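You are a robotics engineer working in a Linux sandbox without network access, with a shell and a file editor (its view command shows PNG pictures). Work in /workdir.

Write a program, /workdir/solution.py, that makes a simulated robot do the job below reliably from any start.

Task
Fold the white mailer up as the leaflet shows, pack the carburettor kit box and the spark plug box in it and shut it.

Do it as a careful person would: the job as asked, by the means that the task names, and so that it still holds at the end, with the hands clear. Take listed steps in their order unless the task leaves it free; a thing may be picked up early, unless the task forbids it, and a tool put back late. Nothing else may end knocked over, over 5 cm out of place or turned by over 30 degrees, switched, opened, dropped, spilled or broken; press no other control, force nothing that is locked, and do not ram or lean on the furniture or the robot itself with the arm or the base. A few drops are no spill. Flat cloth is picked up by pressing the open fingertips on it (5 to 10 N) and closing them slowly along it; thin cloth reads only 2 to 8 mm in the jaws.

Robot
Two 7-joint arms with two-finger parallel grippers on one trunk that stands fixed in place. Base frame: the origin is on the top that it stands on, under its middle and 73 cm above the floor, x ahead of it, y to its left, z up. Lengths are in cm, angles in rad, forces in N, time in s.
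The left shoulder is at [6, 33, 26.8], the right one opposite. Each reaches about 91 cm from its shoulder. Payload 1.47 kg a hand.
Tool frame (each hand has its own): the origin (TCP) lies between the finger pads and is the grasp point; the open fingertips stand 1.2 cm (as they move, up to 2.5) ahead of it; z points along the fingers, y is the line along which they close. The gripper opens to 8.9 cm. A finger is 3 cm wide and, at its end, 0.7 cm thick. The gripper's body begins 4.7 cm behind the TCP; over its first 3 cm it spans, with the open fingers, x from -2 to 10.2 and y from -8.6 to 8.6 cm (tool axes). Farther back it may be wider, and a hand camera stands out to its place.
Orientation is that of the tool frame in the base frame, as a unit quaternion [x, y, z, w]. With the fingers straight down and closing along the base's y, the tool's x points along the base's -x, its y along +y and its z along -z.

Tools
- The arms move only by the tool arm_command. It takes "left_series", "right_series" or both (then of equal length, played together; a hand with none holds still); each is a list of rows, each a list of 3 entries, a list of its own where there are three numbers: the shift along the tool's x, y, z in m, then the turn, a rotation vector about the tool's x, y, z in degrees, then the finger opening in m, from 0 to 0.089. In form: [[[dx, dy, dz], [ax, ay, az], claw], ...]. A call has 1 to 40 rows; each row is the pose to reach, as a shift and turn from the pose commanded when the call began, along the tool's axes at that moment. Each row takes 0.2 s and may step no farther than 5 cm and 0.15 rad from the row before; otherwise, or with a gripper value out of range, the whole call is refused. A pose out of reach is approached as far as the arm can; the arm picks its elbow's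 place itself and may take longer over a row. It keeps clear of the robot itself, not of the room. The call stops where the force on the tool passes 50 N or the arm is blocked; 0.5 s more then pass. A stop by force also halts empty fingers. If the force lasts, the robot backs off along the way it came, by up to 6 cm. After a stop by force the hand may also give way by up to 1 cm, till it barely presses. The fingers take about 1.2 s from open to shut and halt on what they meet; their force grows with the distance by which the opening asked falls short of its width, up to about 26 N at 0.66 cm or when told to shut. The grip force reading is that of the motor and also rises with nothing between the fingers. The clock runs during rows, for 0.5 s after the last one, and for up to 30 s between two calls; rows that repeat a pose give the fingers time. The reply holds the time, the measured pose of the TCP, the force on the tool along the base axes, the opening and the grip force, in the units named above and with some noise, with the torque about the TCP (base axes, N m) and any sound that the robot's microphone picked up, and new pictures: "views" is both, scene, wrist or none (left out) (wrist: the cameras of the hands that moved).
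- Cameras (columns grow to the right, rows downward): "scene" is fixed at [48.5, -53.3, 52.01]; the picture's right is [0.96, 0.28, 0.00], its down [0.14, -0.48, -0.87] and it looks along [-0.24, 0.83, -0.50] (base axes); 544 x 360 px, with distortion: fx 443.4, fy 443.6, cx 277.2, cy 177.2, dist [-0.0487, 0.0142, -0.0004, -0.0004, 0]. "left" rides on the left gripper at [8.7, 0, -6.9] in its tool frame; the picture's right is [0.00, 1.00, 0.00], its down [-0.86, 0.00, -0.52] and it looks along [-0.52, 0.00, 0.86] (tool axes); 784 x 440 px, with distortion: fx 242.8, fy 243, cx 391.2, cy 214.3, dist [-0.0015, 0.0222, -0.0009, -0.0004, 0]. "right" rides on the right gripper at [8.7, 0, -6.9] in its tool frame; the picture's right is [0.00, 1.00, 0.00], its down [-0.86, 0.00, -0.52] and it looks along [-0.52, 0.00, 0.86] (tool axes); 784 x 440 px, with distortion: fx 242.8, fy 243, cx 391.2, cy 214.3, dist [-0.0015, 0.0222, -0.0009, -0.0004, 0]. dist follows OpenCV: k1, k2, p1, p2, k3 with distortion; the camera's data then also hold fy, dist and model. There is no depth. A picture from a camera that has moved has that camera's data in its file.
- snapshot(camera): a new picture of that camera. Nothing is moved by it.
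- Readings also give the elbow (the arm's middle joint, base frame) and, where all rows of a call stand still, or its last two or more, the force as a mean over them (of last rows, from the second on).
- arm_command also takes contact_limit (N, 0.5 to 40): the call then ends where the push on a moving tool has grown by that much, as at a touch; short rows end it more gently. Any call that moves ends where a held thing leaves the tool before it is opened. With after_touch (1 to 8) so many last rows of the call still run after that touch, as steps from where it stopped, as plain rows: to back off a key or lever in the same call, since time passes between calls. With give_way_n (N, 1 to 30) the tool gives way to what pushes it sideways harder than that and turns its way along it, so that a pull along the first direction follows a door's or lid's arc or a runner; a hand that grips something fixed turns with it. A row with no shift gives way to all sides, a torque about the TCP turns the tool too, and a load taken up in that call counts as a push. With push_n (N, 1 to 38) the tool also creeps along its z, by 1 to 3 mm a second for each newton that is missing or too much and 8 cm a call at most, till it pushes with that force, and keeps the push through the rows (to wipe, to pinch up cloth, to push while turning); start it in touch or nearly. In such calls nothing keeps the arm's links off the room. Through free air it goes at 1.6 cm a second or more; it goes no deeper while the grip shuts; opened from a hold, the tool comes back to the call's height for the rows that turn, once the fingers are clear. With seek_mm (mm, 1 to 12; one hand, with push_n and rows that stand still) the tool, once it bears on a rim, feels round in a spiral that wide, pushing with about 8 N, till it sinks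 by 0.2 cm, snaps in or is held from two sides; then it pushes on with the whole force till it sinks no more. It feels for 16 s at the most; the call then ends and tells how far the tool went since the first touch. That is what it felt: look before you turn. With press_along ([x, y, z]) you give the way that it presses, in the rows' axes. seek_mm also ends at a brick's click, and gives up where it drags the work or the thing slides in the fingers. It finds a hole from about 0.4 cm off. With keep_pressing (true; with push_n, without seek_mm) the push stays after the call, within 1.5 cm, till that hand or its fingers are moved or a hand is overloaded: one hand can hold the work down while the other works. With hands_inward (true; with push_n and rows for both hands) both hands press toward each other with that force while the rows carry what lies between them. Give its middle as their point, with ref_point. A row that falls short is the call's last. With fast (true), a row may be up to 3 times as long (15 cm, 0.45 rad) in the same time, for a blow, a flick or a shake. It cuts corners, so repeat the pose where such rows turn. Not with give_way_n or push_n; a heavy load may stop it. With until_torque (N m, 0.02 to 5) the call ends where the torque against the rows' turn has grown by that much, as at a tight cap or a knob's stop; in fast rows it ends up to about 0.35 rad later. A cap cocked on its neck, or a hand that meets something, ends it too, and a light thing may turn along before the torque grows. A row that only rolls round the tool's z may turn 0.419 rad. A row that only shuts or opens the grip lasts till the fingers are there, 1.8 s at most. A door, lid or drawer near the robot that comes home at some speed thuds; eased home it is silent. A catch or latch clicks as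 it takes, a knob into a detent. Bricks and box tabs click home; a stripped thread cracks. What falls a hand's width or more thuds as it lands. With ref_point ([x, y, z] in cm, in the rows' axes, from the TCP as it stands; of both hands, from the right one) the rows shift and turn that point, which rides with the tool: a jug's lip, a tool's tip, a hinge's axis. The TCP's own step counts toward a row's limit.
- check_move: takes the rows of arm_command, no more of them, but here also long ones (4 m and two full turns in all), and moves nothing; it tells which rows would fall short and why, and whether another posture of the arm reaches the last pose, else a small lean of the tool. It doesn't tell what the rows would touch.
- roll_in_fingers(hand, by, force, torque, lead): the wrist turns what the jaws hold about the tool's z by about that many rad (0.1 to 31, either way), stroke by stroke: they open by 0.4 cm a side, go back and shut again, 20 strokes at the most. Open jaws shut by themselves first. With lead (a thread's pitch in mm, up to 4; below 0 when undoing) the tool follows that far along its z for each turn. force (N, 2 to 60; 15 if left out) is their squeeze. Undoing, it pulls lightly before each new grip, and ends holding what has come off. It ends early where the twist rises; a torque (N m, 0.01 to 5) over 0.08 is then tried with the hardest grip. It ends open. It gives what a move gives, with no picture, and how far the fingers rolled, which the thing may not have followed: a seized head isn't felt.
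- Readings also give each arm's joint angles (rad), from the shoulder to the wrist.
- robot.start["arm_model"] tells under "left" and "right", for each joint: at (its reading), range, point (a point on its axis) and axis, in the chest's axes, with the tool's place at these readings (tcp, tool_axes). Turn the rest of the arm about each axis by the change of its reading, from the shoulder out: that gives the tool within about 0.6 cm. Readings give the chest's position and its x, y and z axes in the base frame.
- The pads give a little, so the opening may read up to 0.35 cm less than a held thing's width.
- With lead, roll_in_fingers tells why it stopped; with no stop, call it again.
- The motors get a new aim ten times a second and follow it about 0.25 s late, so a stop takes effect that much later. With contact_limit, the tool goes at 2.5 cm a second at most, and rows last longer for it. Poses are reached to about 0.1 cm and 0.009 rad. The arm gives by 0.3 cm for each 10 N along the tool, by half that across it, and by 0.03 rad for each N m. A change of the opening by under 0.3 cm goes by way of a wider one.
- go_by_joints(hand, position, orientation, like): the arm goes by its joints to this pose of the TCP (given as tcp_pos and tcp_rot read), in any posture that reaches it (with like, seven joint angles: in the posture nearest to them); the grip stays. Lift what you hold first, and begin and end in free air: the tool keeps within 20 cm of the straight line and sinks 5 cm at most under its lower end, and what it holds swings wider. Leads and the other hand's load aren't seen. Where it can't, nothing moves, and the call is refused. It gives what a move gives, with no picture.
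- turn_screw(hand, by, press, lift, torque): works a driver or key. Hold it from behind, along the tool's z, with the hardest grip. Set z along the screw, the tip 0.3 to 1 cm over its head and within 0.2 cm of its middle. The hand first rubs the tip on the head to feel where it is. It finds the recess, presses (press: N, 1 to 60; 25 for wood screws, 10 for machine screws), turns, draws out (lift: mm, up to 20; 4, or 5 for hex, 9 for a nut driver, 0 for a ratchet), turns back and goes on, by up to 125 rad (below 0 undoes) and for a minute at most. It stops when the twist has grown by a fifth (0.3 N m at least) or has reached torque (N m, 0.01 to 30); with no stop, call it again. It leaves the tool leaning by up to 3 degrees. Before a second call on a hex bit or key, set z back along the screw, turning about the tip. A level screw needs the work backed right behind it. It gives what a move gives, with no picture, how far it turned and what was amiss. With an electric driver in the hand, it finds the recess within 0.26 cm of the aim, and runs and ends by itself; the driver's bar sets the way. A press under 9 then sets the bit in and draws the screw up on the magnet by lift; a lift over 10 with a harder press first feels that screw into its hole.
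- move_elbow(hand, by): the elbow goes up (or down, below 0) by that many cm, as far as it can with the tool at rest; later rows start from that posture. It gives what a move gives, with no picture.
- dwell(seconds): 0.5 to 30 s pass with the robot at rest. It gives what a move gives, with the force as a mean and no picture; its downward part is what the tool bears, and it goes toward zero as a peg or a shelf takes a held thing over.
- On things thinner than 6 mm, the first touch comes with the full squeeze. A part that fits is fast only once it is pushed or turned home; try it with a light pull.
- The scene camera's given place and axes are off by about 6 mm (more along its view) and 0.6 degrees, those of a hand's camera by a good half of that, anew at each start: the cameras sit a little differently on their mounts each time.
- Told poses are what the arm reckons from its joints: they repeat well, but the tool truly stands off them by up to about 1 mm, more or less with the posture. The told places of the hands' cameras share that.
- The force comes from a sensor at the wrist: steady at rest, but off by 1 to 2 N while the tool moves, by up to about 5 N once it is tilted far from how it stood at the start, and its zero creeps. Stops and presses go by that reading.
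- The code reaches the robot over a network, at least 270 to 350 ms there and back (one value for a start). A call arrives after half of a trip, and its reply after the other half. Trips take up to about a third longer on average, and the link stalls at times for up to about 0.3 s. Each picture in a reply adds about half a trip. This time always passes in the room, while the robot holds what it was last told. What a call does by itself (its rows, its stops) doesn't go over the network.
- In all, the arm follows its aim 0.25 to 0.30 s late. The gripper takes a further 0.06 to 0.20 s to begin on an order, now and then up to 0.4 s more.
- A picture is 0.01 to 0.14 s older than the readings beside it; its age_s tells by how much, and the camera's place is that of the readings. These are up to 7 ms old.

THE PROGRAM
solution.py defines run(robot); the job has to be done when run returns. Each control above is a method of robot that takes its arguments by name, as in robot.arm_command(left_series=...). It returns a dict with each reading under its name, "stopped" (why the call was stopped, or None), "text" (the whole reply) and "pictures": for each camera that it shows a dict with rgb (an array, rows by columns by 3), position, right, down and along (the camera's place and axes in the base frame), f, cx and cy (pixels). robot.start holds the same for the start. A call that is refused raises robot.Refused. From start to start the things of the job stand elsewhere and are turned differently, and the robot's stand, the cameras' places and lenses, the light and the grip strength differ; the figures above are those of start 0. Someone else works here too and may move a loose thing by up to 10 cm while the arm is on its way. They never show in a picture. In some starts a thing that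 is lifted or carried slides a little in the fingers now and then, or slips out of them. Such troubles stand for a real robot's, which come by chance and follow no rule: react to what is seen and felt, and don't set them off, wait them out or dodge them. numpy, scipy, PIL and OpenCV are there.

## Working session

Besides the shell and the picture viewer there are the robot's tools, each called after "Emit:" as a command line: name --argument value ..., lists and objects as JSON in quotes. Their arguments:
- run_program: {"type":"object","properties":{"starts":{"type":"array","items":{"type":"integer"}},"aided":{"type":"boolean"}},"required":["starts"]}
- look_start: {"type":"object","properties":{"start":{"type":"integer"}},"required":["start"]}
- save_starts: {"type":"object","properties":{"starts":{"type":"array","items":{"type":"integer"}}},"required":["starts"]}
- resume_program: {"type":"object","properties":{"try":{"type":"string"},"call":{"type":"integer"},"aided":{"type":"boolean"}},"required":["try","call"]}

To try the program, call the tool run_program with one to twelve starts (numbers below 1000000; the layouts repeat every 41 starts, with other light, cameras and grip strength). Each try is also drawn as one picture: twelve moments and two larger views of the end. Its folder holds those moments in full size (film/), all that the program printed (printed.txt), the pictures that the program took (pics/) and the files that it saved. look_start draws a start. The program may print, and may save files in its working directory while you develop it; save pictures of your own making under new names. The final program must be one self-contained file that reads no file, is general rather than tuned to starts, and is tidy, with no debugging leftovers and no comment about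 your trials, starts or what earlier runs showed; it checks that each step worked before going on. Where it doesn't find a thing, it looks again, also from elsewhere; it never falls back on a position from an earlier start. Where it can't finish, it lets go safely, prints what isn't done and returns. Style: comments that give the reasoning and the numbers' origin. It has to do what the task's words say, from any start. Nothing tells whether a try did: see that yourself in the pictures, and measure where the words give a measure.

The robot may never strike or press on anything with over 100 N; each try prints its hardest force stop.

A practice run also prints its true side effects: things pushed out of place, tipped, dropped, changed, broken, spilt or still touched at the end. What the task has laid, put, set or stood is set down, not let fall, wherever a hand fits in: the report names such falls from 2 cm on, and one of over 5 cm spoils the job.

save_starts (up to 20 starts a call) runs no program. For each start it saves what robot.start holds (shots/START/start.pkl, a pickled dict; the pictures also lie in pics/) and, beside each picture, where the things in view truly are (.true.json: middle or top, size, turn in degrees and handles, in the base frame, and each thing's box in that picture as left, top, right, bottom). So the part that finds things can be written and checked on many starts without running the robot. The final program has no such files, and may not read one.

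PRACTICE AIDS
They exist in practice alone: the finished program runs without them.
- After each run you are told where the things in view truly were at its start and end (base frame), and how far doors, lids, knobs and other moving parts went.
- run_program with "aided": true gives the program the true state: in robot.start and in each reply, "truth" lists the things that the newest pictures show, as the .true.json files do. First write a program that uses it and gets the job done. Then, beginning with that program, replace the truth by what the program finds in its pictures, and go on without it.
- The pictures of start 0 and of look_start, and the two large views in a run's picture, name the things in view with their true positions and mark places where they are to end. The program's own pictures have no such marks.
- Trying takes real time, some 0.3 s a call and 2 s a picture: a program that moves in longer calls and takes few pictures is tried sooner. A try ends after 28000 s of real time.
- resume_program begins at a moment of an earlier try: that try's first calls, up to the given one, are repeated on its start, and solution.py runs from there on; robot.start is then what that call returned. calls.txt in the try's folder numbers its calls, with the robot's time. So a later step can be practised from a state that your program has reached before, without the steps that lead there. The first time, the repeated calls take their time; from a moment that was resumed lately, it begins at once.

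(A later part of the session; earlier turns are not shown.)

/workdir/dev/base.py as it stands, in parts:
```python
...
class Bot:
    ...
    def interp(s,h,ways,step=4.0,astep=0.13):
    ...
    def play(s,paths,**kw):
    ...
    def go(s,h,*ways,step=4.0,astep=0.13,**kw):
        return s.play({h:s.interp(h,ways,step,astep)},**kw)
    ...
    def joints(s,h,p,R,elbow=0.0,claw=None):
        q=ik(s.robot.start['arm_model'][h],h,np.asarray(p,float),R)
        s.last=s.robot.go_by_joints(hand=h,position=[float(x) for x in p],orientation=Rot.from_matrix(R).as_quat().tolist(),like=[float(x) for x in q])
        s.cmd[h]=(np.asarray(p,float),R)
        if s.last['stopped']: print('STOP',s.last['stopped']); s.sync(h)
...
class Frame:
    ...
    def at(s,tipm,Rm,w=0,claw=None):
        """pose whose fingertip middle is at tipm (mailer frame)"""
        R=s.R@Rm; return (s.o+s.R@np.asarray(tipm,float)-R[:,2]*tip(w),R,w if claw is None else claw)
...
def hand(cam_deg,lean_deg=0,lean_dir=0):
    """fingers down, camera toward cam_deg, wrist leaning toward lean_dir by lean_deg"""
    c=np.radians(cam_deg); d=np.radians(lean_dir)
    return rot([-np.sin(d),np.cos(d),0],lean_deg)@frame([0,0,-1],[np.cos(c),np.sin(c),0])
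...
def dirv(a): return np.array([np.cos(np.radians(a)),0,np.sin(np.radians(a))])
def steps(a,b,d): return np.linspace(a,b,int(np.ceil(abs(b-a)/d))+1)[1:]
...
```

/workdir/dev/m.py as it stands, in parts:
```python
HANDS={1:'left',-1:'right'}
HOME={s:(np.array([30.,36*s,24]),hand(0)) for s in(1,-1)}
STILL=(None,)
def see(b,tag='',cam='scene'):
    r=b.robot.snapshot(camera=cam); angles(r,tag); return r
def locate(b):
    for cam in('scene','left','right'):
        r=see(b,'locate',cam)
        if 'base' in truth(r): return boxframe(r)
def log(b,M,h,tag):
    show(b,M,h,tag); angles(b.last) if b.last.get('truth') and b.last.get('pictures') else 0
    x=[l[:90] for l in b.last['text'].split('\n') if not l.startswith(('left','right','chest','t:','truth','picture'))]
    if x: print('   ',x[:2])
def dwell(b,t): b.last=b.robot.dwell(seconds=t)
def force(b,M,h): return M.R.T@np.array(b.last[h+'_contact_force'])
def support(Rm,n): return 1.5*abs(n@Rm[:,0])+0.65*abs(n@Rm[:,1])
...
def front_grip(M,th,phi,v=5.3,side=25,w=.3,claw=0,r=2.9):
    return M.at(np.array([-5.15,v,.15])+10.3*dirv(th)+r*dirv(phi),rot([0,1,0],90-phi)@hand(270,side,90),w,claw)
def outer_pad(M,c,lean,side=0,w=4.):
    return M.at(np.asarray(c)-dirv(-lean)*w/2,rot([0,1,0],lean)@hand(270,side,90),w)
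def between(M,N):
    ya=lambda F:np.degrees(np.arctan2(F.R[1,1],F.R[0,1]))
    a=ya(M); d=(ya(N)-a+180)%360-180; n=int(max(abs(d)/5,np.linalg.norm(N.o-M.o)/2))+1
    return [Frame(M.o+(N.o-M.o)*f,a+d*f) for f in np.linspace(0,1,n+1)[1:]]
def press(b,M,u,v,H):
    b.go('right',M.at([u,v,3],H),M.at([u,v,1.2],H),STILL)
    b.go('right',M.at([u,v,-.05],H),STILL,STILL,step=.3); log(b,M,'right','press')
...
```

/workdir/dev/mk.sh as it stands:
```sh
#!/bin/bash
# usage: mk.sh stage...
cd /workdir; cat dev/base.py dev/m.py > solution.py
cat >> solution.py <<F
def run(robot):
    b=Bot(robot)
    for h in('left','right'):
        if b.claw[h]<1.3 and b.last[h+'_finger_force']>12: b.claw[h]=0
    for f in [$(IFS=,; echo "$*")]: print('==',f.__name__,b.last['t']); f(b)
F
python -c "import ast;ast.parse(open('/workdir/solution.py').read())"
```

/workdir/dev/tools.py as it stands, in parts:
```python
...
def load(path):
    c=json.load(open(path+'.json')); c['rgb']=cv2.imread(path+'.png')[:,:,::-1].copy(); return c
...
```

```bash
cd /workdir && cat dev/e7.py && cat dev/geo.py && cat dev/c2.py | head -40 && ls dev
```

```text
def dirv(a): return np.array([np.cos(np.radians(a)),0,np.sin(np.radians(a))])
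def run(robot):
    b=Bot(robot); M=Frame([30.9,1.8],87); A='right'; B='left'; v=4
    HB=hand(270,35,180)
    b.go(A,(None,None,4.0))
    b.joints(A,*M.at([12,v,20],hand(90))[:2])
    b.go(B,(None,None,0))
    b.joints(B,*M.at([-12,8,15],HB)[:2])
    b.go(B,M.at([-9.5,v,3],HB),M.at([-9.5,v,1.2],HB),(None,))
    r=b.go(B,M.at([-9.5,v,-0.05],HB),(None,),(None,),step=.3); show(b,M,B,'press')
    w=4.0; hb=np.array([-5.15,v,.12])
    def pose(c,lean,w=4.0):
        return M.at(np.asarray(c)-dirv(-lean)*w/2,hand(90,lean,0),w)
    b.go(A,pose([12.3,v,3],5),pose([12.3,v,.6],5),(None,))
    r=b.go(A,pose([12.3,v,.1],5),(None,),step=.3); show(b,M,A,'down')
    rad=16.15
    r=b.go(A,pose(hb+rad*dirv(0),5),(None,),(None,),step=.3); show(b,M,A,'push')
    t0=0
    for th in (5,11,18,26,35,45):
        N=(M.R.T@np.array(r[A+'_contact_force']))@dirv(t0); r0=rad; rad+=np.clip((N-8)*.06,-.25,.2)-.05
        r=b.go(A,*[pose(hb+(r0+(rad-r0)*min(1,2*f))*dirv(t0+(th-t0)*f),5) for f in (.25,.5,.75,1)],step=.7,views='wrist'); show(b,M,A,f'{th} {rad:.2f}'); angles(r); t0=th
    show(b,M,B)
    r=b.go(A,pose(hb+rad*dirv(36),5),pose(hb+(rad+.2)*dirv(28),5),pose(hb+18*dirv(25),5),(None,),views='both'); angles(r,'released')
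    th=truth(r)['back wall']['now']; v=-4.5; hb[1]=v
    b.go(A,pose(hb+19*dirv(th),30),pose(hb+18*dirv(th-10),30),pose(hb+15.6*dirv(th-10),30))
    t0=th-10
    for th in (45,60,75,90,100,110):
        ts=np.linspace(t0,th,6)[1:]
        r=b.go(A,*[pose(hb+15.2*dirv(t),np.interp(t,[30,100],[30,10])) for t in ts],views='wrist'); show(b,M,A,th); angles(r); t0=th
    show(b,M,B)
    r=b.go(A,*[pose(hb+15.2*dirv(t),10) for t in (100,90,80,75)],views='both'); angles(r,'released')
# offline clearance checker
from base import *
AM=pickle.load(open('/workdir/shots/0/start.pkl','rb'))['arm_model']
def boxpts(lo,hi,s=0.8):
    g=[np.linspace(l,h,max(2,int((h-l)/s)+1)) for l,h in zip(lo,hi)]
    P=np.stack(np.meshgrid(*g,indexing='ij'),-1).reshape(-1,3)
    return P[((P==np.array(lo))|(P==np.array(hi))).any(1)]
def parts(w):
    t=tip(w); B=[];C=[]
    for s in(1,-1):
        y=sorted([s*w/2,s*(w/2+.65)]); B.append(('finger',[-1.5,y[0],t-4],[1.5,y[1],t]))
        y=sorted([s*w/2,s*(w/2+1.25)]); B.append(('finger',[-.8,y[0],t-5],[.8,y[1],t-1]))
        K=[0,s*(4.6+3.4*w/8.9),-4.3-2.4*(w/8.9)**2]
        C.append(('link',[0,s*(w/2+1),t-4.5],K,.7)); C.append(('link',K,[0,s*4,-8.5],.7))
        for x in(-.7,.7): C.append(('link',[x,s*(w/2+.9),t-4.7],[x,s*2,-7],.65))
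    B+=[('body',[-2.8,-5.1,-9],[2.8,5.1,-4.6]),('body',[-3.6,-4.8,-15],[3.6,4.8,-9]),('block',[-5.7,-1.7,-11.8],[-3,1.7,-8])]
    C+=[('cam',[9.1,0,-8.1],[9.1,0,-8.1],2.0),('cam',[9.1,0,-8.1],[3.5,0,-12],.7),('wrist',[0,0,-17],[0,0,-27],3.9)]
    return B,C
def segd(P,a,b):
    a=np.array(a,float);b=np.array(b,float);d=b-a;t=np.clip((P-a)@d/max(d@d,1e-9),0,1);return np.linalg.norm(P-a-t[:,None]*d,axis=1)
class Arm:
    def __init__(s,h,pose,q0=None):
        s.h=h; s.p,s.R,s.w=pose; s.q=ik(AM[h],h,s.p,s.R,q0)
        p,R,pts,ax=fk(AM[h],s.q); s.err=np.linalg.norm(p-s.p)+10*Rot.from_matrix(R.T@s.R).magnitude()
        rg=np.array(AM[h]['range']); s.lim=np.minimum(s.q-rg[:,0],rg[:,1]-s.q)
        s.B,C=parts(s.w); s.C=[(n,s.p+s.R@a,s.p+s.R@b,r) for n,a,b,r in C]
        s.C+=[('wrist',pts[4],s.p-s.R[:,2]*24,5.0),('fore',pts[3],pts[4],6.0),('upper',pts[1],pts[2],6.5),('upper',pts[2],pts[3],6.5)]
        s.col=(pts[0]*[1,1,0],pts[0])
    def dist(s,P,skip=()):
        L=(P-s.p)@s.R; out=[]
        for n,lo,hi in s.B:
            d=np.maximum(np.array(lo)-L,L-np.array(hi)); out.append(((np.linalg.norm(np.maximum(d,0),axis=1)+np.minimum(d.max(1),0)),n))
        for n,a,b,r in s.C: out.append((segd(P,a,b)-r,n))
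        return [(d,n) for d,n in out if n not in skip]
    def balls(s,skip=()):
        P=[];r=[];N=[]
        for n,lo,hi in s.B:
            if n in skip: continue
            x=s.p+boxpts(lo,hi)@s.R.T; P.append(x); r.append(np.zeros(len(x))); N+=[n]*len(x)
        for n,a,b,rr in s.C:
            if n in skip: continue
            x=np.linspace(a,b,12); P.append(x); r.append(np.full(12,rr)); N+=[n]*12
        return np.vstack(P),np.concatenate(r),N
    def near(s,P,r,N,skip=()):
        d,n,i=min(((d-r).min(),n,(d-r).argmin()) for d,n in s.dist(P,skip)); return round(float(d),1),n+'/'+N[i]
def fixed():
    P=[np.linspace([0,0,0],[0,0,100],80),np.linspace([0,0,0],[0,0,4],3),np.linspace([-7,0,11],[5,0,11],8),np.linspace([6,33,0],[6,33,27],15),np.linspace([6,-33,0],[6,-33,27],15)]
    r=[1.5,4.5,2.6,6.3,6.3]; N=['pole','pole','bracket','Lbase','Rbase']
    yy,ss=np.meshgrid(np.arange(-18,45,3.),np.linspace(0,1,14)); P.append(np.stack([41+ss.ravel()*13,yy.ravel(),ss.ravel()*27],1)); r.append(0); N.append('leaflet')
    return np.vstack(P),np.concatenate([np.full(len(p),x) for p,x in zip(P,r)]),sum([[n]*len(p) for p,n in zip(P,N)],[])
FIX=fixed()
def polypts(poly,s=0.5):
    poly=np.array(poly,np.float32); lo=poly.min(0); hi=poly.max(0)
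    G=[(x,y) for x in np.arange(lo[0],hi[0],s*2) for y in np.arange(lo[1],hi[1],s*2) if cv2.pointPolygonTest(poly,(float(x),float(y)),False)>=0]
    E=[np.linspace(a,b,int(np.linalg.norm(b-a)/s)+2) for a,b in zip(poly,np.roll(poly,1,0))]
    P=np.vstack([np.array(G).reshape(-1,2)]+E); return np.c_[P,np.full(len(P),.15)]
def rect(u0,u1,v0,v1): return [(u0,v0),(u1,v0),(u1,v1),(u0,v1)]
PAN={'base':(None,None,None,rect(-5.15,5.15,-9.3,9.3)),'fw':('base',(5.15,0),(0,-1),rect(5.15,11.45,-8.95,8.95)),'bw':('base',(-5.15,0),(0,1),rect(-11.45,-5.15,-8.95,8.95)),
 'lid':('bw',(-11.45,0),(0,1),rect(-21.4,-11.45,-8.2,8.2)),'tf':('lid',(-21.4,0),(0,1),rect(-27.1,-21.4,-7.7,7.7))}
for s,n in((1,'r'),(-1,'l')):
    PAN[n+'fe']=('fw',(0,8.95*s),(s,0),[(5.4,8.95*s),(5.4,13.6*s),(9.7,13.6*s),(11.2,11.2*s),(11.3,8.95*s)])
    PAN[n+'be']=('bw',(0,8.95*s),(s,0),[(-5.4,8.95*s),(-5.4,13.6*s),(-9.7,13.6*s),(-11.2,11.2*s),(-11.3,8.95*s)])
    PAN[n+'lw']=('lid',(0,8.2*s),(s,0),[(-11.8,8.2*s),(-12.2,10*s),(-13.6,11.9*s),(-16,13.4*s),(-19,13.4*s),(-20.8,8.2*s)])
    PAN[n+'ow']=('base',(0,9.3*s),(s,0),rect(-5.3,5.3,9.3*s,15.6*s)); PAN[n+'wt']=(n+'ow',(0,15.6*s),(s,0),rect(-4.9,4.9,15.6*s,16.25*s)); PAN[n+'iw']=(n+'wt',(0,16.25*s),(s,0),rect(-4.7,4.7,16.25*s,22.5*s))
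PP={k:polypts(v[3]) for k,v in PAN.items()}
def fold(name,P,A):
    while PAN[name][0]:
        par,piv,ax,_=PAN[name]; c=np.array([*piv,.15]); P=(P-c)@rot([*ax,0],A.get(name,0)).T+c; name=par
    return P
def card(M,A,skip=()):
    ks=[k for k in PAN if k not in skip]; P=[fold(k,PP[k],A) for k in ks]
    return M.o+np.vstack(P)@M.R.T,np.full(sum(map(len,P)),.15),sum([[k]*len(p) for k,p in zip(ks,P)],[])
def check(tag,M,A,left=None,right=None,prev={}):
    arms=[Arm(h,p) for h,p in(('left',left),('right',right)) if p is not None]; out=tag
    for a in arms:
        P,r,N=a.balls(('finger',)); 
        own=[i for i,n in enumerate(FIX[2]) if n==a.h[0].upper()+'base']; oth=[i for i in range(len(FIX[2])) if i not in own]
        sub=lambda I:(FIX[0][I],FIX[1][I],[FIX[2][i] for i in I])
        f=min(a.near(*sub(oth)),a.near(*sub(own),skip=('upper','fore')))
        out+=f"\n   {a.h[0]} q={np.round(a.q,1).tolist()} lim{a.lim.argmin()+1}={a.lim.min():.2f}{' ERR%.1f'%a.err if a.err>.3 else ''} fix={f} card={a.near(*card(M,A),skip=('finger',))} floor={(P[:,2]-r).min():.1f}"
    if len(arms)==2: out+=f" arms={arms[0].near(*arms[1].balls())}"
    print(out)
import sys; sys.path.insert(0,'/workdir/dev')
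from geo import *
exec(open('/workdir/dev/st.py').read())
v=-4.5; hb=np.array([-5.15,v,.15])
def pinch(M,th,phi,w=0.3,claw=0,ln=25):
    return M.at(hb+10.3*dirv(th)+2.9*dirv(phi),rot([0,1,0],90-phi)@hand(90,ln,270),w,claw)
M=Frame([31,-4],65); A=pinch(M,0,90); H=hand(0,45,90); s=1
S=dict(fw=90,bw=48)
P=ear_path(M,s,True,90,H); check('fe',M,dict(S,rfe=120),P[-1],A)
P=ear_path(M,s,False,48,H,along=3.6); check('be0',M,S,P[0],A); check('be',M,dict(S,rbe=120),P[-1],A)
S.update(rfe=90,rbe=90)
up,over=side_path(M,s); check('u0',M,dict(S,row=20),up[0],A); check('u1',M,dict(S,row=90),up[-1],A); check('o',M,dict(S,row=90,rwt=90),over[-1],A)
check('st',M,dict(S,row=90,rwt=90,riw=50),straddle(M,s,6.2,9.8,3.3),A)
base.py
c1.py
c2.py
e1.py
e10.py
e11.py
e12.py
e13.py
e14.py
e2.py
e3.py
e4.py
e5.py
e6.py
e7.py
e8.py
e9.py
geo.py
m.py
mk.sh
mont.py
st.py
tools.py
```

```bash
cd /workdir && ls runs/033_start31 runs/033_start31/film runs/033_start31/pics && head -30 runs/033_start31/calls.txt | cut -c1-150
```

```text
runs/033_start31:
calls.txt
film
film.png
pics
printed.txt
solution.py

runs/033_start31/film:
00_0s.png
01_10s.png
02_22s.png
03_40s.png
04_52s.png
05_58s.png
06_81s.png
07_94s.png
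08_119s.png
09_148s.png
10_161s.png
11_173s.png

runs/033_start31/pics:
000_left.json
000_left.png
000_right.json
000_right.png
000_scene.json
000_scene.png
005_scene.json
005_scene.png
016_left.json
016_left.png
018_left.json
018_left.png
020_left.json
020_left.png
021_left.json
021_left.png
025_left.json
025_left.png
032_scene.json
032_scene.png
034_left.json
034_left.png
036_left.json
036_left.png
043_left.json
043_left.png
047_left.json
047_left.png
048_right.json
048_right.png
051_right.json
051_right.png
056_left.json
056_left.png
059_right.json
059_right.png
060_right.json
060_right.png
063_right.json
063_right.png
064_left.json
064_left.png
065_left.json
065_left.png
067_left.json
067_left.png
067_scene.json
067_scene.png
068_right.json
068_right.png
069_right.json
069_right.png
070_right.json
070_right.png
072_left.json
072_left.png
1 3.3 s go_by_joints
2 7.2 s go_by_joints
3 9.5 s arm_command
4 9.8 s snapshot
5 14.2 s arm_command
6 16.1 s arm_command
7 18.4 s arm_command
8 22.0 s arm_command
9 24.9 s arm_command
10 26.6 s arm_command
11 28.3 s arm_command
12 30.0 s arm_command
13 31.9 s arm_command
14 33.8 s arm_command
15 36.1 s arm_command
16 39.5 s arm_command
17 44.6 s arm_command
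18 47.1 s arm_command
19 51.5 s arm_command
20 53.0 s arm_command
21 55.4 s arm_command
22 57.9 s arm_command
23 58.2 s snapshot
24 61.7 s arm_command
25 65.7 s arm_command
26 69.7 s arm_command
27 80.7 s dwell
28 81.8 s arm_command
29 86.3 s arm_command
30 87.4 s arm_command
```

```bash
cd /workdir && cat dev/e12.py | head -40; echo ----; cat dev/e13.py; echo ----; cat dev/e14.py; tail -12 runs/030_start13/printed.txt; tail -25 runs/032_start13/printed.txt
```

```text
def run(robot):
    b=Bot(robot); A='right'; B='left'; v=-5.3; b.claw[A]=0
    M=Frame([32,-1.8],70); s=1
    snd=lambda r:print([l for l in r['text'].split('\n') if 'sound' in l or 'click' in l],r[B+'_finger_force'])
    r=b.go(B,straddle(M,s,6.2,9.55,3.2),straddle(M,s,6.2,9.55,.7),step=.7,contact_limit=25); show(b,M,B,'deep')
    r=b.go(B,straddle(M,s,6.9,9.5,.7),straddle(M,s,7.5,9.5,.7),straddle(M,s,8.1,9.5,.7),views='wrist'); show(b,M,B); angles(r); snd(r)
    r=b.go(B,straddle(M,s,8.5,9.45,.7,claw=0),(None,),(None,),views='wrist'); show(b,M,B,'shut'); angles(r); snd(r)
    r=b.go(B,straddle(M,s,8.5,9.45,1.2,claw=0),(None,),(None,),views='wrist'); show(b,M,B,'lift'); angles(r); snd(r)
    r=b.go(B,straddle(M,s,6.5,11.5,1.2),(None,),(None,),views='both'); show(b,M,B,'opened'); angles(r); snd(r)
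----
def run(robot):
    b=Bot(robot); A='right'; B='left'; v=-5.3; b.claw[A]=0
    M=Frame([32,-1.8],70); s=1; H=hand(0,55,90)
    b.go(B,straddle(M,s,6.5,11.5,9),M.at([-3,17,9],hand(0,30,90)),M.at([-9.7,16,1.6],H),M.at([-9.7,7.2,1.6],H))
    def P(a):
        d=dirv(a)*[-1,1,1]; n=dirv(a-90)*[-1,1,1]
        return M.at(np.array([-5.15,7.2,.15])+4.5*d+n*(.15+support(H,n)),H)
    a0=42
    for a in (55,70,82,94):
        r=b.go(B,*[P(x) for x in steps(a0,a,5)],views='wrist',contact_limit=25); show(b,M,B,a); angles(r); a0=a
        if r['stopped']: break
    print(r['text'][:300],r.keys())
    r=b.go(B,M.at([-9.7,8,4],H),M.at([-9.7,17,4],H),views='wrist'); angles(r,'left')
    p,R=b.cmd[A]
    r=b.go(A,(p,R,4),(None,),(p-8*R[:,2],R,4),views='both'); show(b,M,A,'left'); angles(r)
----
def run(robot):
    b=Bot(robot); A='right'; B='left'; v=-5.3; b.claw[A]=0; b.claw[B]=0
    hb=np.array([-5.15,v,.15])
    def pinch(M,th,phi,w=0.3,claw=0,ln=25):
        return M.at(hb+10.3*dirv(th)+2.9*dirv(phi),rot([0,1,0],90-phi)@hand(90,ln,270),w,claw)
    M=Frame([32,-1.9],70); s=1; H=hand(0,45,90)
    def snd(r): 
        x=[l for l in r['text'].split('\n') if not l.startswith(('left','right','chest','t:','truth'))]
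        if x: print([l[:100] for l in x][:3])
    b.go(A,pinch(M,0,62),pinch(M,0,69))
    P=roll_path(M,s)
    r=b.go(B,M.at([0,9.9,11],H),M.at([0,8.5,10],H),M.at([0,7,8.95],H),*sum(P[:5],[]),views='wrist'); show(b,M,B); angles(r)
    r=b.go(B,straddle(M,s,6.2,9.55,3.2),straddle(M,s,6.2,9.55,1.1),straddle(M,s,6.9,9.5,1.1),straddle(M,s,7.5,9.5,1.1),straddle(M,s,8.1,9.5,1.1),step=.7); snd(r)
    for ph in (69,75,80,85,91):
        if ph>69: r=b.go(A,pinch(M,0,ph),(None,)); show(b,M,A,ph); snd(r)
        r=b.go(B,straddle(M,s,8.5,9.45,1.1,claw=0),(None,),straddle(M,s,8.5,9.45,.5,claw=0),(None,),views='wrist'); show(b,M,B,'shut'); angles(r); snd(r)
        r=b.go(B,straddle(M,s,7.7,9.6,.6),straddle(M,s,7.7,9.6,1.1),(None,),views='wrist'); angles(r,'opened'); snd(r)
    r=b.go(B,straddle(M,s,7.7,9.9,8),M.at([0,9,8],hand(0)),(None,),M.at([0,9,6.7],hand(0)))
    r=b.go(B,M.at([0,9,6.0],hand(0)),(None,),step=.2,views='wrist'); show(b,M,B,'press'); angles(r); snd(r)
    r=b.go(B,M.at([0,9,8.0],hand(0)),views='wrist'); angles(r); snd(r)
 left t 105.9 tip [-0.05  8.64  0.73] F [-0.5 -1.7  3.5] w 1.76 
 | riw=98 row=89 rfe=89 rwt=74 rbe=89 fw=91 low=1 bw=42 lwt=1 | [32.0, -1.8, 0.2] 70.0 tilt 0
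[] 8.3
shut left t 107.5 tip [-0.03  9.02  0.72] F [0.2 1.1 4. ] w 0.93 
 | row=90 riw=109 rfe=90 rwt=71 rbe=90 fw=91 low=1 bw=42 lwt=1 | [32.0, -1.8, 0.2] 70.0 tilt 0
[] 21.6
lift left t 109.2 tip [-0.11  9.07  0.99] F [ 0.9  2.3 -3. ] w 0.93 
 | row=90 riw=109 rfe=90 rwt=71 rbe=90 fw=91 low=1 bw=42 lwt=1 | [32.0, -1.8, 0.3] 70.0 tilt 1
[] 21.1
opened left t 110.9 tip [-0.09  8.97  1.11] F [0.2 0.2 0.6] w 4.96 
 | riw=101 row=90 rfe=90 rwt=78 rbe=89 fw=91 low=1 bw=42 lwt=1 | [32.0, -1.8, 0.2] 70.0 tilt 0
[] 0.0
 left t 96.0 tip [-0.01  8.16  3.34] F [-0.6  1.5  4.2] w 2.75 
 | rwt=68 riw=83 row=88 rfe=89 rbe=88 fw=69 low=1 bw=43 lwt=1 liw=1 | [31.9, -1.9, 0.2] 71.0 tilt 0
shut left t 100.4 tip [0.01 9.07 1.08] F [-7.1  3.7 20.5] w 0.93 
 | riw=120 row=90 rwt=60 rfe=90 rbe=90 fw=68 low=1 bw=43 lwt=1 liw=1 | [31.9, -1.8, 0.2] 70.0 tilt 0
opened | riw=117 row=90 rwt=52 rfe=90 rbe=90 fw=68 low=1 bw=43 lwt=1 liw=1 | [31.9, -1.7, 0.2] 70.0 tilt 0
75 right t 103.5 tip [ 6.02 -5.3   3.23] F [4.3 2.  8.7] w 0.45 
shut left t 105.7 tip [0.   9.1  0.91] F [-3.1  2.8 13.7] w 0.93 
 | row=90 riw=122 rwt=58 rfe=90 rbe=90 fw=68 low=1 bw=43 lwt=1 liw=1 | [31.8, -1.7, 0.3] 70.0 tilt 1
opened | riw=117 row=90 rwt=52 rfe=90 rbe=90 fw=69 low=1 bw=43 lwt=1 liw=1 | [31.7, -1.6, 0.3] 70.0 tilt 2
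80 right t 108.9 tip [ 5.85 -5.31  3.28] F [ 5.6  0.9 11. ] w 0.7 
shut left t 110.8 tip [-0.01  9.07  0.98] F [-6.6  2.5 18.2] w 0.93 
 | row=90 riw=122 rwt=57 rfe=90 rbe=90 fw=69 low=1 bw=43 lwt=1 | [31.6, -1.7, 0.3] 69.0 tilt 2
opened | riw=118 row=90 rwt=51 rfe=90 rbe=90 fw=69 low=1 bw=43 lwt=1 | [31.5, -1.6, 0.3] 70.0 tilt 2
85 right t 113.8 tip [ 5.68 -5.34  3.31] F [ 6.4  0.6 10.6] w 0.99 
shut left t 115.5 tip [-0.1   9.13  0.92] F [-5.   2.7 14.3] w 0.93 
 | row=90 riw=122 rfe=90 rwt=57 rbe=90 fw=69 low=1 bw=43 lwt=1 | [31.4, -1.5, 0.3] 69.0 tilt 2
opened | riw=118 row=90 rfe=90 rwt=50 rbe=90 fw=69 low=1 bw=43 lwt=1 | [31.4, -1.5, 0.4] 70.0 tilt 2
91 right t 118.6 tip [ 5.5  -5.34  3.26] F [ 8.3 -1.4 14.3] w 1.41 
shut left t 120.4 tip [-0.12  9.15  0.81] F [-6.8  4.1 12.7] w 0.96 
 | row=90 riw=123 rfe=90 rwt=57 rbe=90 fw=70 low=1 bw=43 lwt=1 | [31.1, -1.4, 0.3] 69.0 tilt 2
opened | riw=118 row=90 rfe=90 rwt=50 fw=70 rbe=90 low=1 bw=43 lwt=1 liw=1 | [31.1, -1.3, 0.4] 69.0 tilt 2
press left t 125.8 tip [0.16 9.04 6.48] F [-4.6  2.7 15.9] w 0.0 
 | riw=80 rwt=39 rfe=87 row=56 fw=90 rbe=64 low=1 lwt=1 bw=43 | [31.9, -1.9, 0.2] 70.0 tilt 0
 | riw=74 rwt=35 fw=90 rfe=86 row=52 rbe=64 low=1 lwt=1 bw=43 | [32.0, -1.7, 0.4] 70.0 tilt 1
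```

```bash
cd /workdir && tail -8 runs/028_start13/printed.txt; tail -3 runs/028_start13/calls.txt; cat runs/029_start13/printed.txt; ls runs/030_start13/pics | tail; python - <<'E'
import json,glob
for s in (0,31,10):
    f=sorted(glob.glob(f'/workdir/shots/{s}/pics/*scene.true.json'))[0]
    d=json.load(open(f))
    for t in (d if isinstance(d,list) else d.get('things',d)):
        if 'mailer' not in t['name'] or t['name']=='white mailer': print(s,{k:v for k,v in t.items() if k!='box'})
E
```

```text
shut left t 99.5 tip [0.23 7.79 6.48] F [-2.6  1.7  9.2] w 3.39 
 | riw=11 rwt=94 row=77 rfe=89 fw=91 rbe=79 low=1 lwt=1 bw=43 | [32.2, -2.0, 0.2] 69.0 tilt 0
[]
STOP stopped in row 3 (left hand): the force on the tool passed its limit at 58 N (the readings
left left t 101.1 tip [0.48 8.25 5.92] F [1.  0.2 3.4] w 3.17 
 | rwt=73 riw=44 row=81 rfe=89 fw=91 rbe=82 low=1 lwt=1 bw=42 | [32.2, -2.0, 0.2] 69.0 tilt 0
left right t 103.2 tip [ 5.27 -8.87 10.28] F [-0.2  0.6  0.3] w 4.0 
 | rwt=74 riw=41 row=80 rfe=88 rbe=82 fw=88 bw=42 low=1 lwt=1 | [32.2, -2.0, 0.2] 69.0 tilt 0
40 99.5 s arm_command
41 101.1 s arm_command
42 103.2 s arm_command
45 left t 93.2 tip [0.06 7.07 9.01] F [0.6 2.5 3.1] w 0.0 
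 | riw=14 rwt=32 fw=91 row=90 rfe=90 rbe=92 low=1 lwt=1 bw=46 | [32.0, -1.9, 0.2] 70.0 tilt 0
 left t 95.9 tip [0.02 8.77 7.28] F [0.  1.1 3.1] w 4.96 
 | rwt=35 riw=11 row=90 rfe=90 fw=91 rbe=91 low=1 lwt=1 bw=44 | [32.0, -1.8, 0.2] 70.0 tilt 0
 left t 98.3 tip [0.03 7.83 5.32] F [0.7 0.4 2.6] w 4.77 
 | rwt=75 riw=10 row=90 rfe=90 rbe=90 fw=91 low=1 lwt=1 bw=43 | [32.0, -1.8, 0.2] 70.0 tilt 0
 left t 100.3 tip [0.03 7.69 4.3 ] F [0.2 0.4 3.7] w 4.13 
 | rwt=100 riw=14 row=90 rfe=90 rbe=90 fw=91 low=1 lwt=1 bw=42 | [32.0, -1.8, 0.2] 70.0 tilt 0
 left t 102.3 tip [0.06 8.07 3.35] F [ 0.4 -0.2  2.1] w 2.91 
 | rwt=100 riw=45 row=90 rfe=90 rbe=90 fw=91 low=1 bw=41 lwt=1 | [32.0, -1.8, 0.2] 70.0 tilt 0
 left t 103.8 tip [0.05 8.59 3.3 ] F [-0.1 -2.5  3.2] w 2.05 
 | rwt=100 riw=60 row=90 rfe=90 rbe=89 fw=91 low=1 lwt=1 bw=41 | [32.0, -1.8, 0.2] 70.0 tilt 0
shut left t 105.5 tip [0.07 8.76 3.32] F [ 0.2 -4.   2.8] w 1.95 
 | rwt=97 riw=64 row=89 rfe=89 rbe=89 fw=91 low=1 lwt=1 bw=41 | [32.0, -1.7, 0.2] 70.0 tilt 0
[]
opened left t 108.1 tip [-0.04  9.01  3.29] F [-0.1 -1.4  1.3] w 3.04 
 | rwt=97 row=89 riw=60 rfe=89 rbe=89 fw=91 low=1 lwt=1 bw=41 | [32.0, -1.8, 0.2] 70.0 tilt 0
066_left.json
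066_left.png
067_left.json
067_left.png
068_left.json
068_left.png
070_left.json
070_left.png
070_scene.json
070_scene.png
0 {'name': 'white mailer', 'centre': [24.9, 16.9, 0.2], 'size': [18.6, 10.3, 0.3], 'yaw': 79.0, 'tilt': 0, 'foot_top_z': [0.0, 0.3]}
0 {'name': 'carburettor kit box', 'centre': [7.7, 47.9, 0.9], 'size': [8.0, 4.8, 1.8], 'yaw': -175.0, 'tilt': 0, 'foot_top_z': [0.0, 1.8]}
0 {'name': 'spark plug box', 'centre': [32.9, -6.4, 1.1], 'size': [8.2, 2.4, 2.1], 'yaw': -177.0, 'tilt': 0, 'foot_top_z': [0.0, 2.1]}
0 {'name': 'blue t-shirt', 'centre': [1.7, 80.3, 4.8], 'corners': [[10.2, 70.2, 0.6], [8.1, 87.8, 6.5], [-7.3, 87.4, 0.7], [-4.7, 65.5, 1.1]], 'top_z': 14.8, 'own_corners': [[-7.7, 79.4, 0.8], [2.8, 82.2, 0.6], [-6.3, 67.4, 1.6], [-5.2, 86.2, 0.5]], 'lies_open': 0.12, 'neck': [12.7, 77.0, 0.9]}
0 {'name': 'washing basket', 'centre': [2.5, 78.0, 4.3], 'size': [30.0, 23.0, 8.5], 'yaw': 90.0, 'tilt': 0, 'foot_top_z': [0.0, 8.5]}
31 {'name': 'white mailer', 'centre': [23.3, 5.2, 0.2], 'size': [18.6, 10.3, 0.3], 'yaw': 119.0, 'tilt': 0, 'foot_top_z': [0.0, 0.3]}
31 {'name': 'carburettor kit box', 'centre': [17.3, 37.9, 0.9], 'size': [8.0, 4.8, 1.8], 'yaw': -52.0, 'tilt': 0, 'foot_top_z': [0.0, 1.8]}
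31 {'name': 'spark plug box', 'centre': [25.9, -34.3, 1.1], 'size': [8.2, 2.4, 2.1], 'yaw': -84.0, 'tilt': 0, 'foot_top_z': [0.0, 2.1]}
31 {'name': 'blue t-shirt', 'centre': [-3.3, 65.3, 4.8], 'corners': [[5.2, 55.2, 0.6], [3.1, 72.8, 6.5], [-12.3, 72.4, 0.7], [-9.7, 50.5, 1.1]], 'top_z': 14.8, 'own_corners': [[-12.7, 64.4, 0.8], [-2.2, 67.2, 0.6], [-11.3, 52.4, 1.6], [-10.2, 71.2, 0.5]], 'lies_open': 0.12, 'neck': [7.7, 62.0, 0.9]}
31 {'name': 'washing basket', 'centre': [-2.5, 63.0, 4.3], 'size': [30.0, 23.0, 8.5], 'yaw': 90.0, 'tilt': 0, 'foot_top_z': [0.0, 8.5]}
10 {'name': 'white mailer', 'centre': [14.8, -1.2, 0.2], 'size': [18.6, 10.3, 0.3], 'yaw': -80.0, 'tilt': 0, 'foot_top_z': [0.0, 0.3]}
10 {'name': 'carburettor kit box', 'centre': [21.2, -31.5, 0.9], 'size': [8.0, 4.8, 1.8], 'yaw': 37.0, 'tilt': 0, 'foot_top_z': [0.0, 1.8]}
10 {'name': 'spark plug box', 'centre': [23.3, 43.3, 1.1], 'size': [8.2, 2.4, 2.1], 'yaw': 4.0, 'tilt': 0, 'foot_top_z': [0.0, 2.1]}
10 {'name': 'leaflet', 'centre': [51.9, 5.0, 13.3], 'size': [42.0, 19.3, 26.5], 'yaw': -85.0, 'tilt': 0, 'foot_top_z': [0.0, 26.5]}
10 {'name': 'grease tin', 'centre': [67.0, -39.0, 3.1], 'size': [8.4, 8.4, 6.2], 'yaw': -90.0, 'tilt': 0, 'foot_top_z': [0.0, 6.2]}
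```

```bash
cd /workdir && grep -l -E "(fw|bw|rfe|rbe)=1[2-9][0-9]" runs/*/printed.txt; for r in 024 025 026; do echo == $r; cut -c1-150 runs/${r}_*/printed.txt | tail -45; done
```

```text
runs/025_start13/printed.txt
runs/027_start13/printed.txt
== 024
rest after 30 t=82.5 | bw=62 fw=1 lid=1 | [28.1, 1.8, 4.7] 87.0 tilt 62
rest after 30 t=119.5 | bw=62 fw=1 lid=1 | [28.1, 1.8, 4.8] 87.0 tilt 63
rest after 60 t=187.0 | bw=62 fw=1 lid=1 | [28.0, 1.8, 4.8] 87.0 tilt 63
rest after 120 t=316.1 | bw=63 fw=1 lid=1 | [28.0, 1.8, 4.8] 86.0 tilt 63
free | bw=62 fw=1 lid=1 | [28.1, 1.8, 4.7] 86.0 tilt 62
free | bw=62 fw=1 lid=1 | [28.1, 1.8, 4.7] 86.0 tilt 62
== 025
pinch right t 52.2 tip [-5.11 -4.57 13.32] F [ 1.5  0.3 -0.3] w 0.32 
 | bw=90 lid=1 row=0 | [25.7, 2.0, 5.3] 87.0 tilt 90
55 right t 58.5 tip [ 2.42 -4.59 10.89] F [ 2.3 -1.  -0.3] w 0.29 
 | fw=1 bw=53 lid=0 | [28.5, 1.9, 4.4] 87.0 tilt 54
35 right t 60.3 tip [ 4.96 -4.48  8.53] F [ 2.4 -0.5  2.5] w 0.29 
 | fw=18 bw=43 | [29.8, 1.9, 3.2] 87.0 tilt 36
15 right t 62.0 tip [ 6.51 -4.53  5.23] F [ 3.  -1.2  3. ] w 0.29 
 | fw=38 low=1 bw=24 lid=-2 | [30.6, 1.8, 1.6] 87.0 tilt 16
0 right t 63.8 tip [ 6.81 -4.54  2.54] F [ 3.9 -1.   2.2] w 0.29 
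 | fw=54 low=1 bw=10 lid=-3 | [30.7, 1.8, 0.2] 87.0 tilt 0
105 right t 67.0 tip [ 4.29 -4.46  2.99] F [0.  1.2 2.7] w 0.29 
 | fw=104 bw=9 lid=-2 | [30.6, 1.8, 0.2] 87.0 tilt 0
free | fw=49 bw=19 | [31.8, 1.9, 1.7] 90.0 tilt 17
STOP stopped in row 7 (left hand): the force on the tool passed its limit at 52 N (the readings
press left t 75.3 tip [-1.87 18.15  0.39] F [-0.  -1.4  5.1] w 0.06 
90 right t 82.4 tip [-6.59 -4.65 20.3 ] F [ 0.7 -0.3  0. ] w 0.0 
 | bw=21 lid=-1 fw=49 | [32.2, 1.8, 0.2] 90.0 tilt 0
120 right t 84.7 tip [ 3.4  -4.63 17.56] F [ 0.8 -0.3 -0.1] w 0.0 
 | fw=49 bw=21 | [32.2, 1.8, 0.2] 90.0 tilt 0
140 right t 86.6 tip [ 8.65 -4.62 13.12] F [0.6 0.3 0. ] w 0.0 
 | fw=49 bw=21 | [32.2, 1.8, 0.2] 90.0 tilt 0
155 right t 88.4 tip [11.47 -4.53  8.74] F [ 0.8  0.1 -0.3] w 0.0 
 | fw=49 bw=21 | [32.2, 1.8, 0.2] 90.0 tilt 0
free | bw=21 fw=49 lid=-1 | [32.2, 1.8, 0.2] 90.0 tilt 0
130 right t 98.5 tip [3.55 3.13 4.48] F [3.5 1.  2.1] w 0.0 
 | fw=114 bw=22 lid=-1 | [29.1, 1.7, 0.2] 81.0 tilt 0
145 right t 100.6 tip [2.6  3.19 3.53] F [ 2.4 -0.4  3.5] w 0.0 
 | fw=131 bw=22 lid=-1 | [29.1, 1.7, 0.2] 81.0 tilt 0
155 right t 102.4 tip [2.27 3.25 3.04] F [ 3.  -1.2  7.9] w 0.0 
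 | fw=138 rfe=-3 bw=22 lfe=-3 lid=-1 | [29.1, 1.7, 0.2] 81.0 tilt 0
free | rfe=-1 fw=75 bw=23 lfe=-1 lid=-1 | [29.1, 1.7, 0.2] 81.0 tilt 0
 left t 105.5 tip [-1.91 18.13  0.39] F [-1.   0.1  6.1] w 0.0 
== 026
front right t 63.9 tip [ 5.08 -4.49  3.03] F [ 0.3 -0.5  1.4] w 0.29 
 | fw=90 bw=48 | [28.8, -2.0, 0.2] 90.0 tilt 0
 left t 69.0 tip [ 3.27 12.15  2.24] F [1.5 0.9 1. ] w 0.0 
 | rfe=48 fw=89 bw=47 | [28.7, -2.0, 0.2] 91.0 tilt 0
front ear left t 71.5 tip [1.61 8.52 2.17] F [-0.2  2.1  0.8] w 0.0 
 | rfe=118 fw=90 bw=47 | [28.8, -2.0, 0.2] 90.0 tilt 0
SHORT left [2.6 5.3 3. ]
 left t 75.1 tip [-5.78 17.13  4.2 ] F [0.2 0.1 0.7] w 0.0 
 | fw=89 rfe=71 bw=47 | [28.9, -2.0, 0.2] 90.0 tilt 0
SHORT left [-0.8  5.1  0.8]
 left t 76.4 tip [-5.77 17.14  4.2 ] F [-0.   0.2  0.5] w 0.0 
 | fw=89 rfe=71 bw=47 | [28.9, -2.0, 0.2] 90.0 tilt 0
STOP stopped in row 6 (left hand): the arm was blocked (forearm on something outside); the comm
back ear left t 78.7 tip [-3.65  9.55  3.96] F [0.4 0.1 0.5] w 0.0 
 | fw=90 rfe=71 bw=47 | [28.9, -2.0, 0.2] 90.0 tilt 0
 left t 81.2 tip [ 0.03 25.99  5.96] F [0.3 0.  0.2] w 0.0 
 | fw=89 bw=47 rfe=71 | [28.9, -2.0, 0.2] 90.0 tilt 0
```

```bash
cd /workdir && python - <<'E'
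s=open('dev/m.py').read()
a=s.index('def press('); z=s.index('WORK={')
new='''class Fail(Exception): pass
def need(ok,why):
    if not ok: raise Fail(why)
def press(b,M,h,u,v,H,F=22):
    z=.3+support(H,Z)
    b.go(h,M.at([u,v,3],H),M.at([u,v,z+.7],H),STILL,STILL); f0=force(b,M,h)[2]; z-=.4
    for i in range(3):
        b.go(h,M.at([u,v,z],H),STILL,STILL,step=.3); f=force(b,M,h)[2]-f0; log(b,M,h,'press')
        if f>F-4: break
        z-=min(.5,(F-f)/30)
SPREAD=Frame([27,12],160)
def lift_front(b):
    A='left'; B='right'; v=-5
    for s,h in HANDS.items(): b.joints(h,*HOME[s])
    b.play({A:b.interp(A,[(None,None,4.)]),B:b.interp(B,[(None,None,0)])})
    M=locate(b); H=hand(90,3,180)
    b.go(B,M.at([-1.5,v,14],H)); press(b,M,B,-1.5,v,H,26)
    hinge=np.array([5.15,v,.12])
    b.go(A,outer_pad(M,[14,v,14],10),outer_pad(M,[12.4,v,3],10),outer_pad(M,[12.4,v,.7],10),STILL)
    rad=5.7
    b.go(A,outer_pad(M,[12.4,v,.1],10),STILL,outer_pad(M,hinge+rad*dirv(0),10),STILL,STILL,step=.3); log(b,M,A,'push')
    t0=0
    for t,lean in ((0,10),(5,10),(12,10),(20,14),(28,25),(36,42)):
        N=force(b,M,A)@dirv(t0); r0=rad; rad=min(6.2,rad+np.clip((N-(11 if t<25 else 6))*.05,-.25,.25))
        b.go(A,*[outer_pad(M,hinge+(r0+(rad-r0)*min(1,2*f))*dirv(t0+(t-t0)*f),lean) for f in (.25,.5,.75,1)],step=.7,views='wrist' if t in(12,28,36) else None); log(b,M,A,f'{t} {rad:.2f}'); t0=t
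    b.go(A,outer_pad(M,hinge+4.6*dirv(32),42),front_grip(M,0,50,v,0,3,3),front_grip(M,0,50,v,0),STILL,step=1,views='wrist'); log(b,M,A,'grip')
    need(b.last[A+'_opening']>.15,'no grip')
    b.go(B,M.at([-1.5,v,12],H),(*HOME[-1],0))
    b.go(A,*[front_grip(F,0,50,v,0) for F in between(M,SPREAD)],views='wrist'); log(b,SPREAD,A,'dragged')
def fold_back(b):
    A='left'; B='right'; M=SPREAD; H=hand(270,35,180); v=-5
    G=lambda t,F=M:front_grip(F,t,np.interp(t,[0,40,100,141],[50,55,82,122]),v,0)
    b.go(B,M.at([-14,0,14],hand(270,15,180)),M.at([-9.5,1,6],H)); press(b,M,B,-9.5,1,H,15)
    b.go(A,*[G(t) for t in steps(0,100,6)],views='wrist'); log(b,M,A,'swung'); log(b,M,B,'')
    b.go(B,M.at([-14,1,5],H),M.at([-24,-8,14],hand(270,15,180)),(np.array([32.,-40,22]),hand(0),0))
    b.go(A,*[G(t) for t in steps(100,130,6)],views='wrist'); log(b,M,A,'130')
    for t in(135,140,145):
        b.go(A,G(t),STILL,STILL,views='wrist'); log(b,M,A,t)
    dwell(b,30); log(b,M,A,'held'); see(b,'held','left')
    b.go(A,*[G(t) for t in steps(145,0,7)],views='both'); log(b,M,A,'laid')
    dwell(b,10); see(b,'later')
'''
open('dev/m.py','w').write(s[:a]+new+s[z:])
s=open('dev/mk.sh').read()
s=s.replace('''    for f in [$(IFS=,; echo "$*")]: print('==',f.__name__,b.last['t']); f(b)''','''    try:
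        for f in [$(IFS=,; echo "$*")]: print('==',f.__name__,b.last['t']); f(b)
    except Fail as e: print('FAILED',e)''')
open('dev/mk.sh','w').write(s)
E
dev/mk.sh lift_front fold_back
```

```text
(no output)
```

Emit:
run_program --starts '[31]' --aided true

```text
start 31: the program ran to its end; ended at 43 s after 18 calls; force stops 0; side effects: mailer is still touched; picture: runs/034_start31/film.png
truly, at the start (base frame, cm): white mailer middle [23.3, 5.2, 0.2], turned 119.0 degrees; carburettor kit box middle [17.3, 37.9, 0.9], turned -52.0 degrees; white mailer inside top [23.0, 5.0, 0.3], turned 119.0 degrees; spark plug box middle [25.9, -34.3, 1.1], turned -84.0 degrees; white mailer left front ear middle [35.9, -0.7, 0.2], turned to -0.0 degrees (shut 90.0, open 0.0); white mailer left inner wall middle [32.8, -11.7, 0.2], turned to -0.0 degrees (shut 90.0, open 0.0); white mailer left wall top middle [31.1, -8.8, 0.2], turned to -0.0 degrees (shut 90.0, open 0.0); blue t-shirt middle [-3.3, 65.3, 4.8], its own corners (two of the hem, then the upper outer ends) [[-12.7, 64.4, 0.8], [-2.2, 67.2, 0.6], [-11.3, 52.4, 1.6], [-10.2, 71.2, 0.5]], the middle of its top edge [7.7, 62.0, 0.9], 12% lying open; white mailer left outer wall middle [29.4, -5.7, 0.2], turned to -0.0 degrees (shut 90.0, open 0.0); washing basket middle [-2.5, 63.0, 4.3], turned 90.0 degrees; white mailer front wall middle [30.5, 9.2, 0.2], turned to 0.0 degrees (shut 90.0, open 0.0); white mailer left back ear middle [21.7, -8.6, 0.2], turned to 0.0 degrees (shut 90.0, open 0.0); white mailer back wall middle [16.1, 1.1, 0.2], turned to -0.0 degrees (shut 90.0, open 0.0); white mailer left lid wing middle [14.1, -12.0, 0.2], turned to 0.0 degrees (shut 90.0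, open 0.0); white mailer right front ear middle [24.9, 19.0, 0.2], turned to -0.0 degrees (shut 90.0, open 0.0)
truly, at the end (base frame, cm): white mailer middle [23.4, 5.3, 0.2], turned 119.0 degrees; carburettor kit box middle [17.3, 37.9, 0.9], turned -52.0 degrees; white mailer inside top [23.0, 5.1, 0.3], turned 119.0 degrees; spark plug box middle [25.9, -34.3, 1.1], turned -84.0 degrees; white mailer front wall middle [30.6, 9.4, 0.4], turned to 3.9 degrees (shut 90.0, open 0.0); white mailer left front ear middle [36.0, -0.5, 0.4], turned to 0.0 degrees (shut 90.0, open 0.0); white mailer left outer wall middle [29.5, -5.6, 0.2], turned to 0.0 degrees (shut 90.0, open 0.0); white mailer back wall middle [16.1, 1.2, 0.2], turned to 0.0 degrees (shut 90.0, open 0.0); white mailer left back ear middle [21.8, -8.5, 0.2], turned to 0.0 degrees (shut 90.0, open 0.0); white mailer left wall top middle [31.2, -8.6, 0.2], turned to -0.0 degrees (shut 90.0, open 0.0); white mailer left inner wall middle [32.9, -11.6, 0.2], turned to -0.0 degrees (shut 90.0, open 0.0); white mailer lid middle [9.0, -2.8, 0.2], turned to -0.0 degrees (shut 90.0, open 0.0); white mailer left lid wing middle [14.2, -11.9, 0.2], turned to 0.0 degrees (shut 90.0, open 0.0); white mailer right front ear middle [24.9, 19.1, 0.4], turned to -0.0 degrees (shut 90.0, open 0.0); white mailer right back ear middle [10.7, 11.1, 0.2], turned to 0.0 degrees (shut 90.0, open 0.0); white mailer right outer wall middle [17.2, 16.2, 0.2], turned to 0.0 degrees (shut 90.0, open 0.0)
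truly, parts that move: white mailer left front ear turns from 90 (shut) to 0 (open) degrees: -0 at the start, -0 to -0 on the way, 0 at the end; white mailer left inner wall turns from 90 (shut) to 0 (open) degrees: -0 at the start, -0 to -0 on the way, -0 at the end; white mailer left wall top turns from 90 (shut) to 0 (open) degrees: -0 at the start, -0 to -0 on the way, -0 at the end; white mailer left outer wall turns from 90 (shut) to 0 (open) degrees: -0 at the start, -0 to -0 on the way, 0 at the end; white mailer front wall turns from 90 (shut) to 0 (open) degrees: 0 at the start, 0 to 18.5 on the way, 3.9 at the end; white mailer left back ear turns from 90 (shut) to 0 (open) degrees: 0 at the start, 0 to 0 on the way, 0 at the end; white mailer back wall turns from 90 (shut) to 0 (open) degrees: -0 at the start, -0 to -0 on the way, 0 at the end; white mailer left lid wing turns from 90 (shut) to 0 (open) degrees: 0 at the start, 0 to 0 on the way, 0 at the end
== lift_front 0.0
locate |  | [23.3, 5.2, 0.2] 119.0 tilt 0
press right t 18.4 tip [-1.49 -4.97  0.26] F [-3.1 -2.1  9. ] w 0.0 
press right t 20.0 tip [-1.42 -4.94  0.24] F [-6.6 -3.8 21.4] w 0.0 
press right t 21.6 tip [-1.43 -4.93  0.25] F [-8.8 -5.4 27.7] w 0.0 
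push left t 28.5 tip [ 9.43 -5.    0.6 ] F [ 9.7  0.7 -0.2] w 4.14 
0 5.63 left t 30.2 tip [ 9.41 -5.    0.6 ] F [10.4  0.8 -0.1] w 4.14 
5 5.60 left t 31.9 tip [ 9.36 -4.98  1.06] F [10.1  1.4 -0.5] w 4.14 
12 5.55 left t 33.6 tip [ 9.26 -4.99  1.71] F [11.5  0.9 -0.8] w 4.22 
 | fw=11 | [23.4, 5.3, 0.2] 119.0 tilt 0
20 5.56 left t 35.4 tip [ 9.08 -4.99  2.61] F [10.4  0.8 -0.8] w 4.14 
28 5.73 left t 37.4 tip [ 8.42 -5.01  3.65] F [-0.7 -0.4 -0.2] w 3.99 
 | fw=4 | [23.4, 5.3, 0.2] 119.0 tilt 0
36 5.48 left t 39.6 tip [ 8.05 -5.03  4.7 ] F [-0.4 -0.9  0.3] w 3.99 
 | fw=4 | [23.4, 5.3, 0.2] 119.0 tilt 0
grip left t 43.1 tip [ 6.99 -4.99  2.45] F [-0.2 -1.2  0.2] w 0.0 
 | fw=4 | [23.4, 5.3, 0.2] 119.0 tilt 0
FAILED no grip
```

```bash
cd /workdir && python - <<'E'
s=open('dev/m.py').read()
a=s.index('def lift_front('); z=s.index('def fold_back')
new='''def pry(b,M,A,v,z,plan):
    """plan: (angle, lean, push)"""
    hinge=np.array([5.15,v,z]); t0,l0,_=plan[0]; rad=5.7
    b.go(A,outer_pad(M,[12.6,v,3],l0),outer_pad(M,[12.6,v,.7],l0),STILL)
    b.go(A,outer_pad(M,[12.6,v,z],l0),STILL,outer_pad(M,hinge+rad*dirv(0),l0),STILL,STILL,step=.3); log(b,M,A,'push')
    for t,lean,want in plan[1:]:
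        N=force(b,M,A)@dirv(t0); r0=rad; rad=min(6.2,rad+np.clip((want-N)*.05,-.25,.25))
        b.go(A,*[outer_pad(M,hinge+(r0+(rad-r0)*min(1,2*f))*dirv(t0+(t-t0)*f),l0+(lean-l0)*f) for f in (.25,.5,.75,1)],step=.7,views='wrist' if t>20 else None); log(b,M,A,f'{t} {rad:.2f}'); t0=t; l0=lean
def lift_front(b):
    A='left'; B='right'; v=-5
    for s,h in HANDS.items(): b.joints(h,*HOME[s])
    b.play({A:b.interp(A,[(None,None,4.)]),B:b.interp(B,[(None,None,0)])})
    M=locate(b); H=hand(90,8,180)
    b.go(B,M.at([-1.5,v,14],H)); press(b,M,B,-1.5,v,H,26)
    b.go(A,outer_pad(M,[14,v,14],2))
    pry(b,M,A,v,.05,[(0,2,0),(6,2,11),(16,2,11),(26,2,11)])
    b.go(A,outer_pad(M,[11,v,1.2],2),outer_pad(M,[12.6,v,1.2],2),views='wrist'); log(b,M,A,'let go')
    pry(b,M,A,v,.25,[(0,15,0),(7,18,9),(17,30,8),(30,42,5)])
    b.go(A,outer_pad(M,np.array([5.15,v,.15])+4.6*dirv(36),45),front_grip(M,0,50,v,0,3,3),front_grip(M,0,50,v,0),STILL,step=1,views='wrist'); log(b,M,A,'grip')
    need(b.last[A+'_opening']>.15,'no grip')
    b.go(B,M.at([-1.5,v,12],H),(*HOME[-1],0))
    b.go(A,*[front_grip(F,0,50,v,0) for F in between(M,SPREAD)],views='wrist'); log(b,SPREAD,A,'dragged')
'''
open('dev/m.py','w').write(s[:a]+new+s[z:])
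E
dev/mk.sh lift_front fold_back
```

```text
(no output)
```

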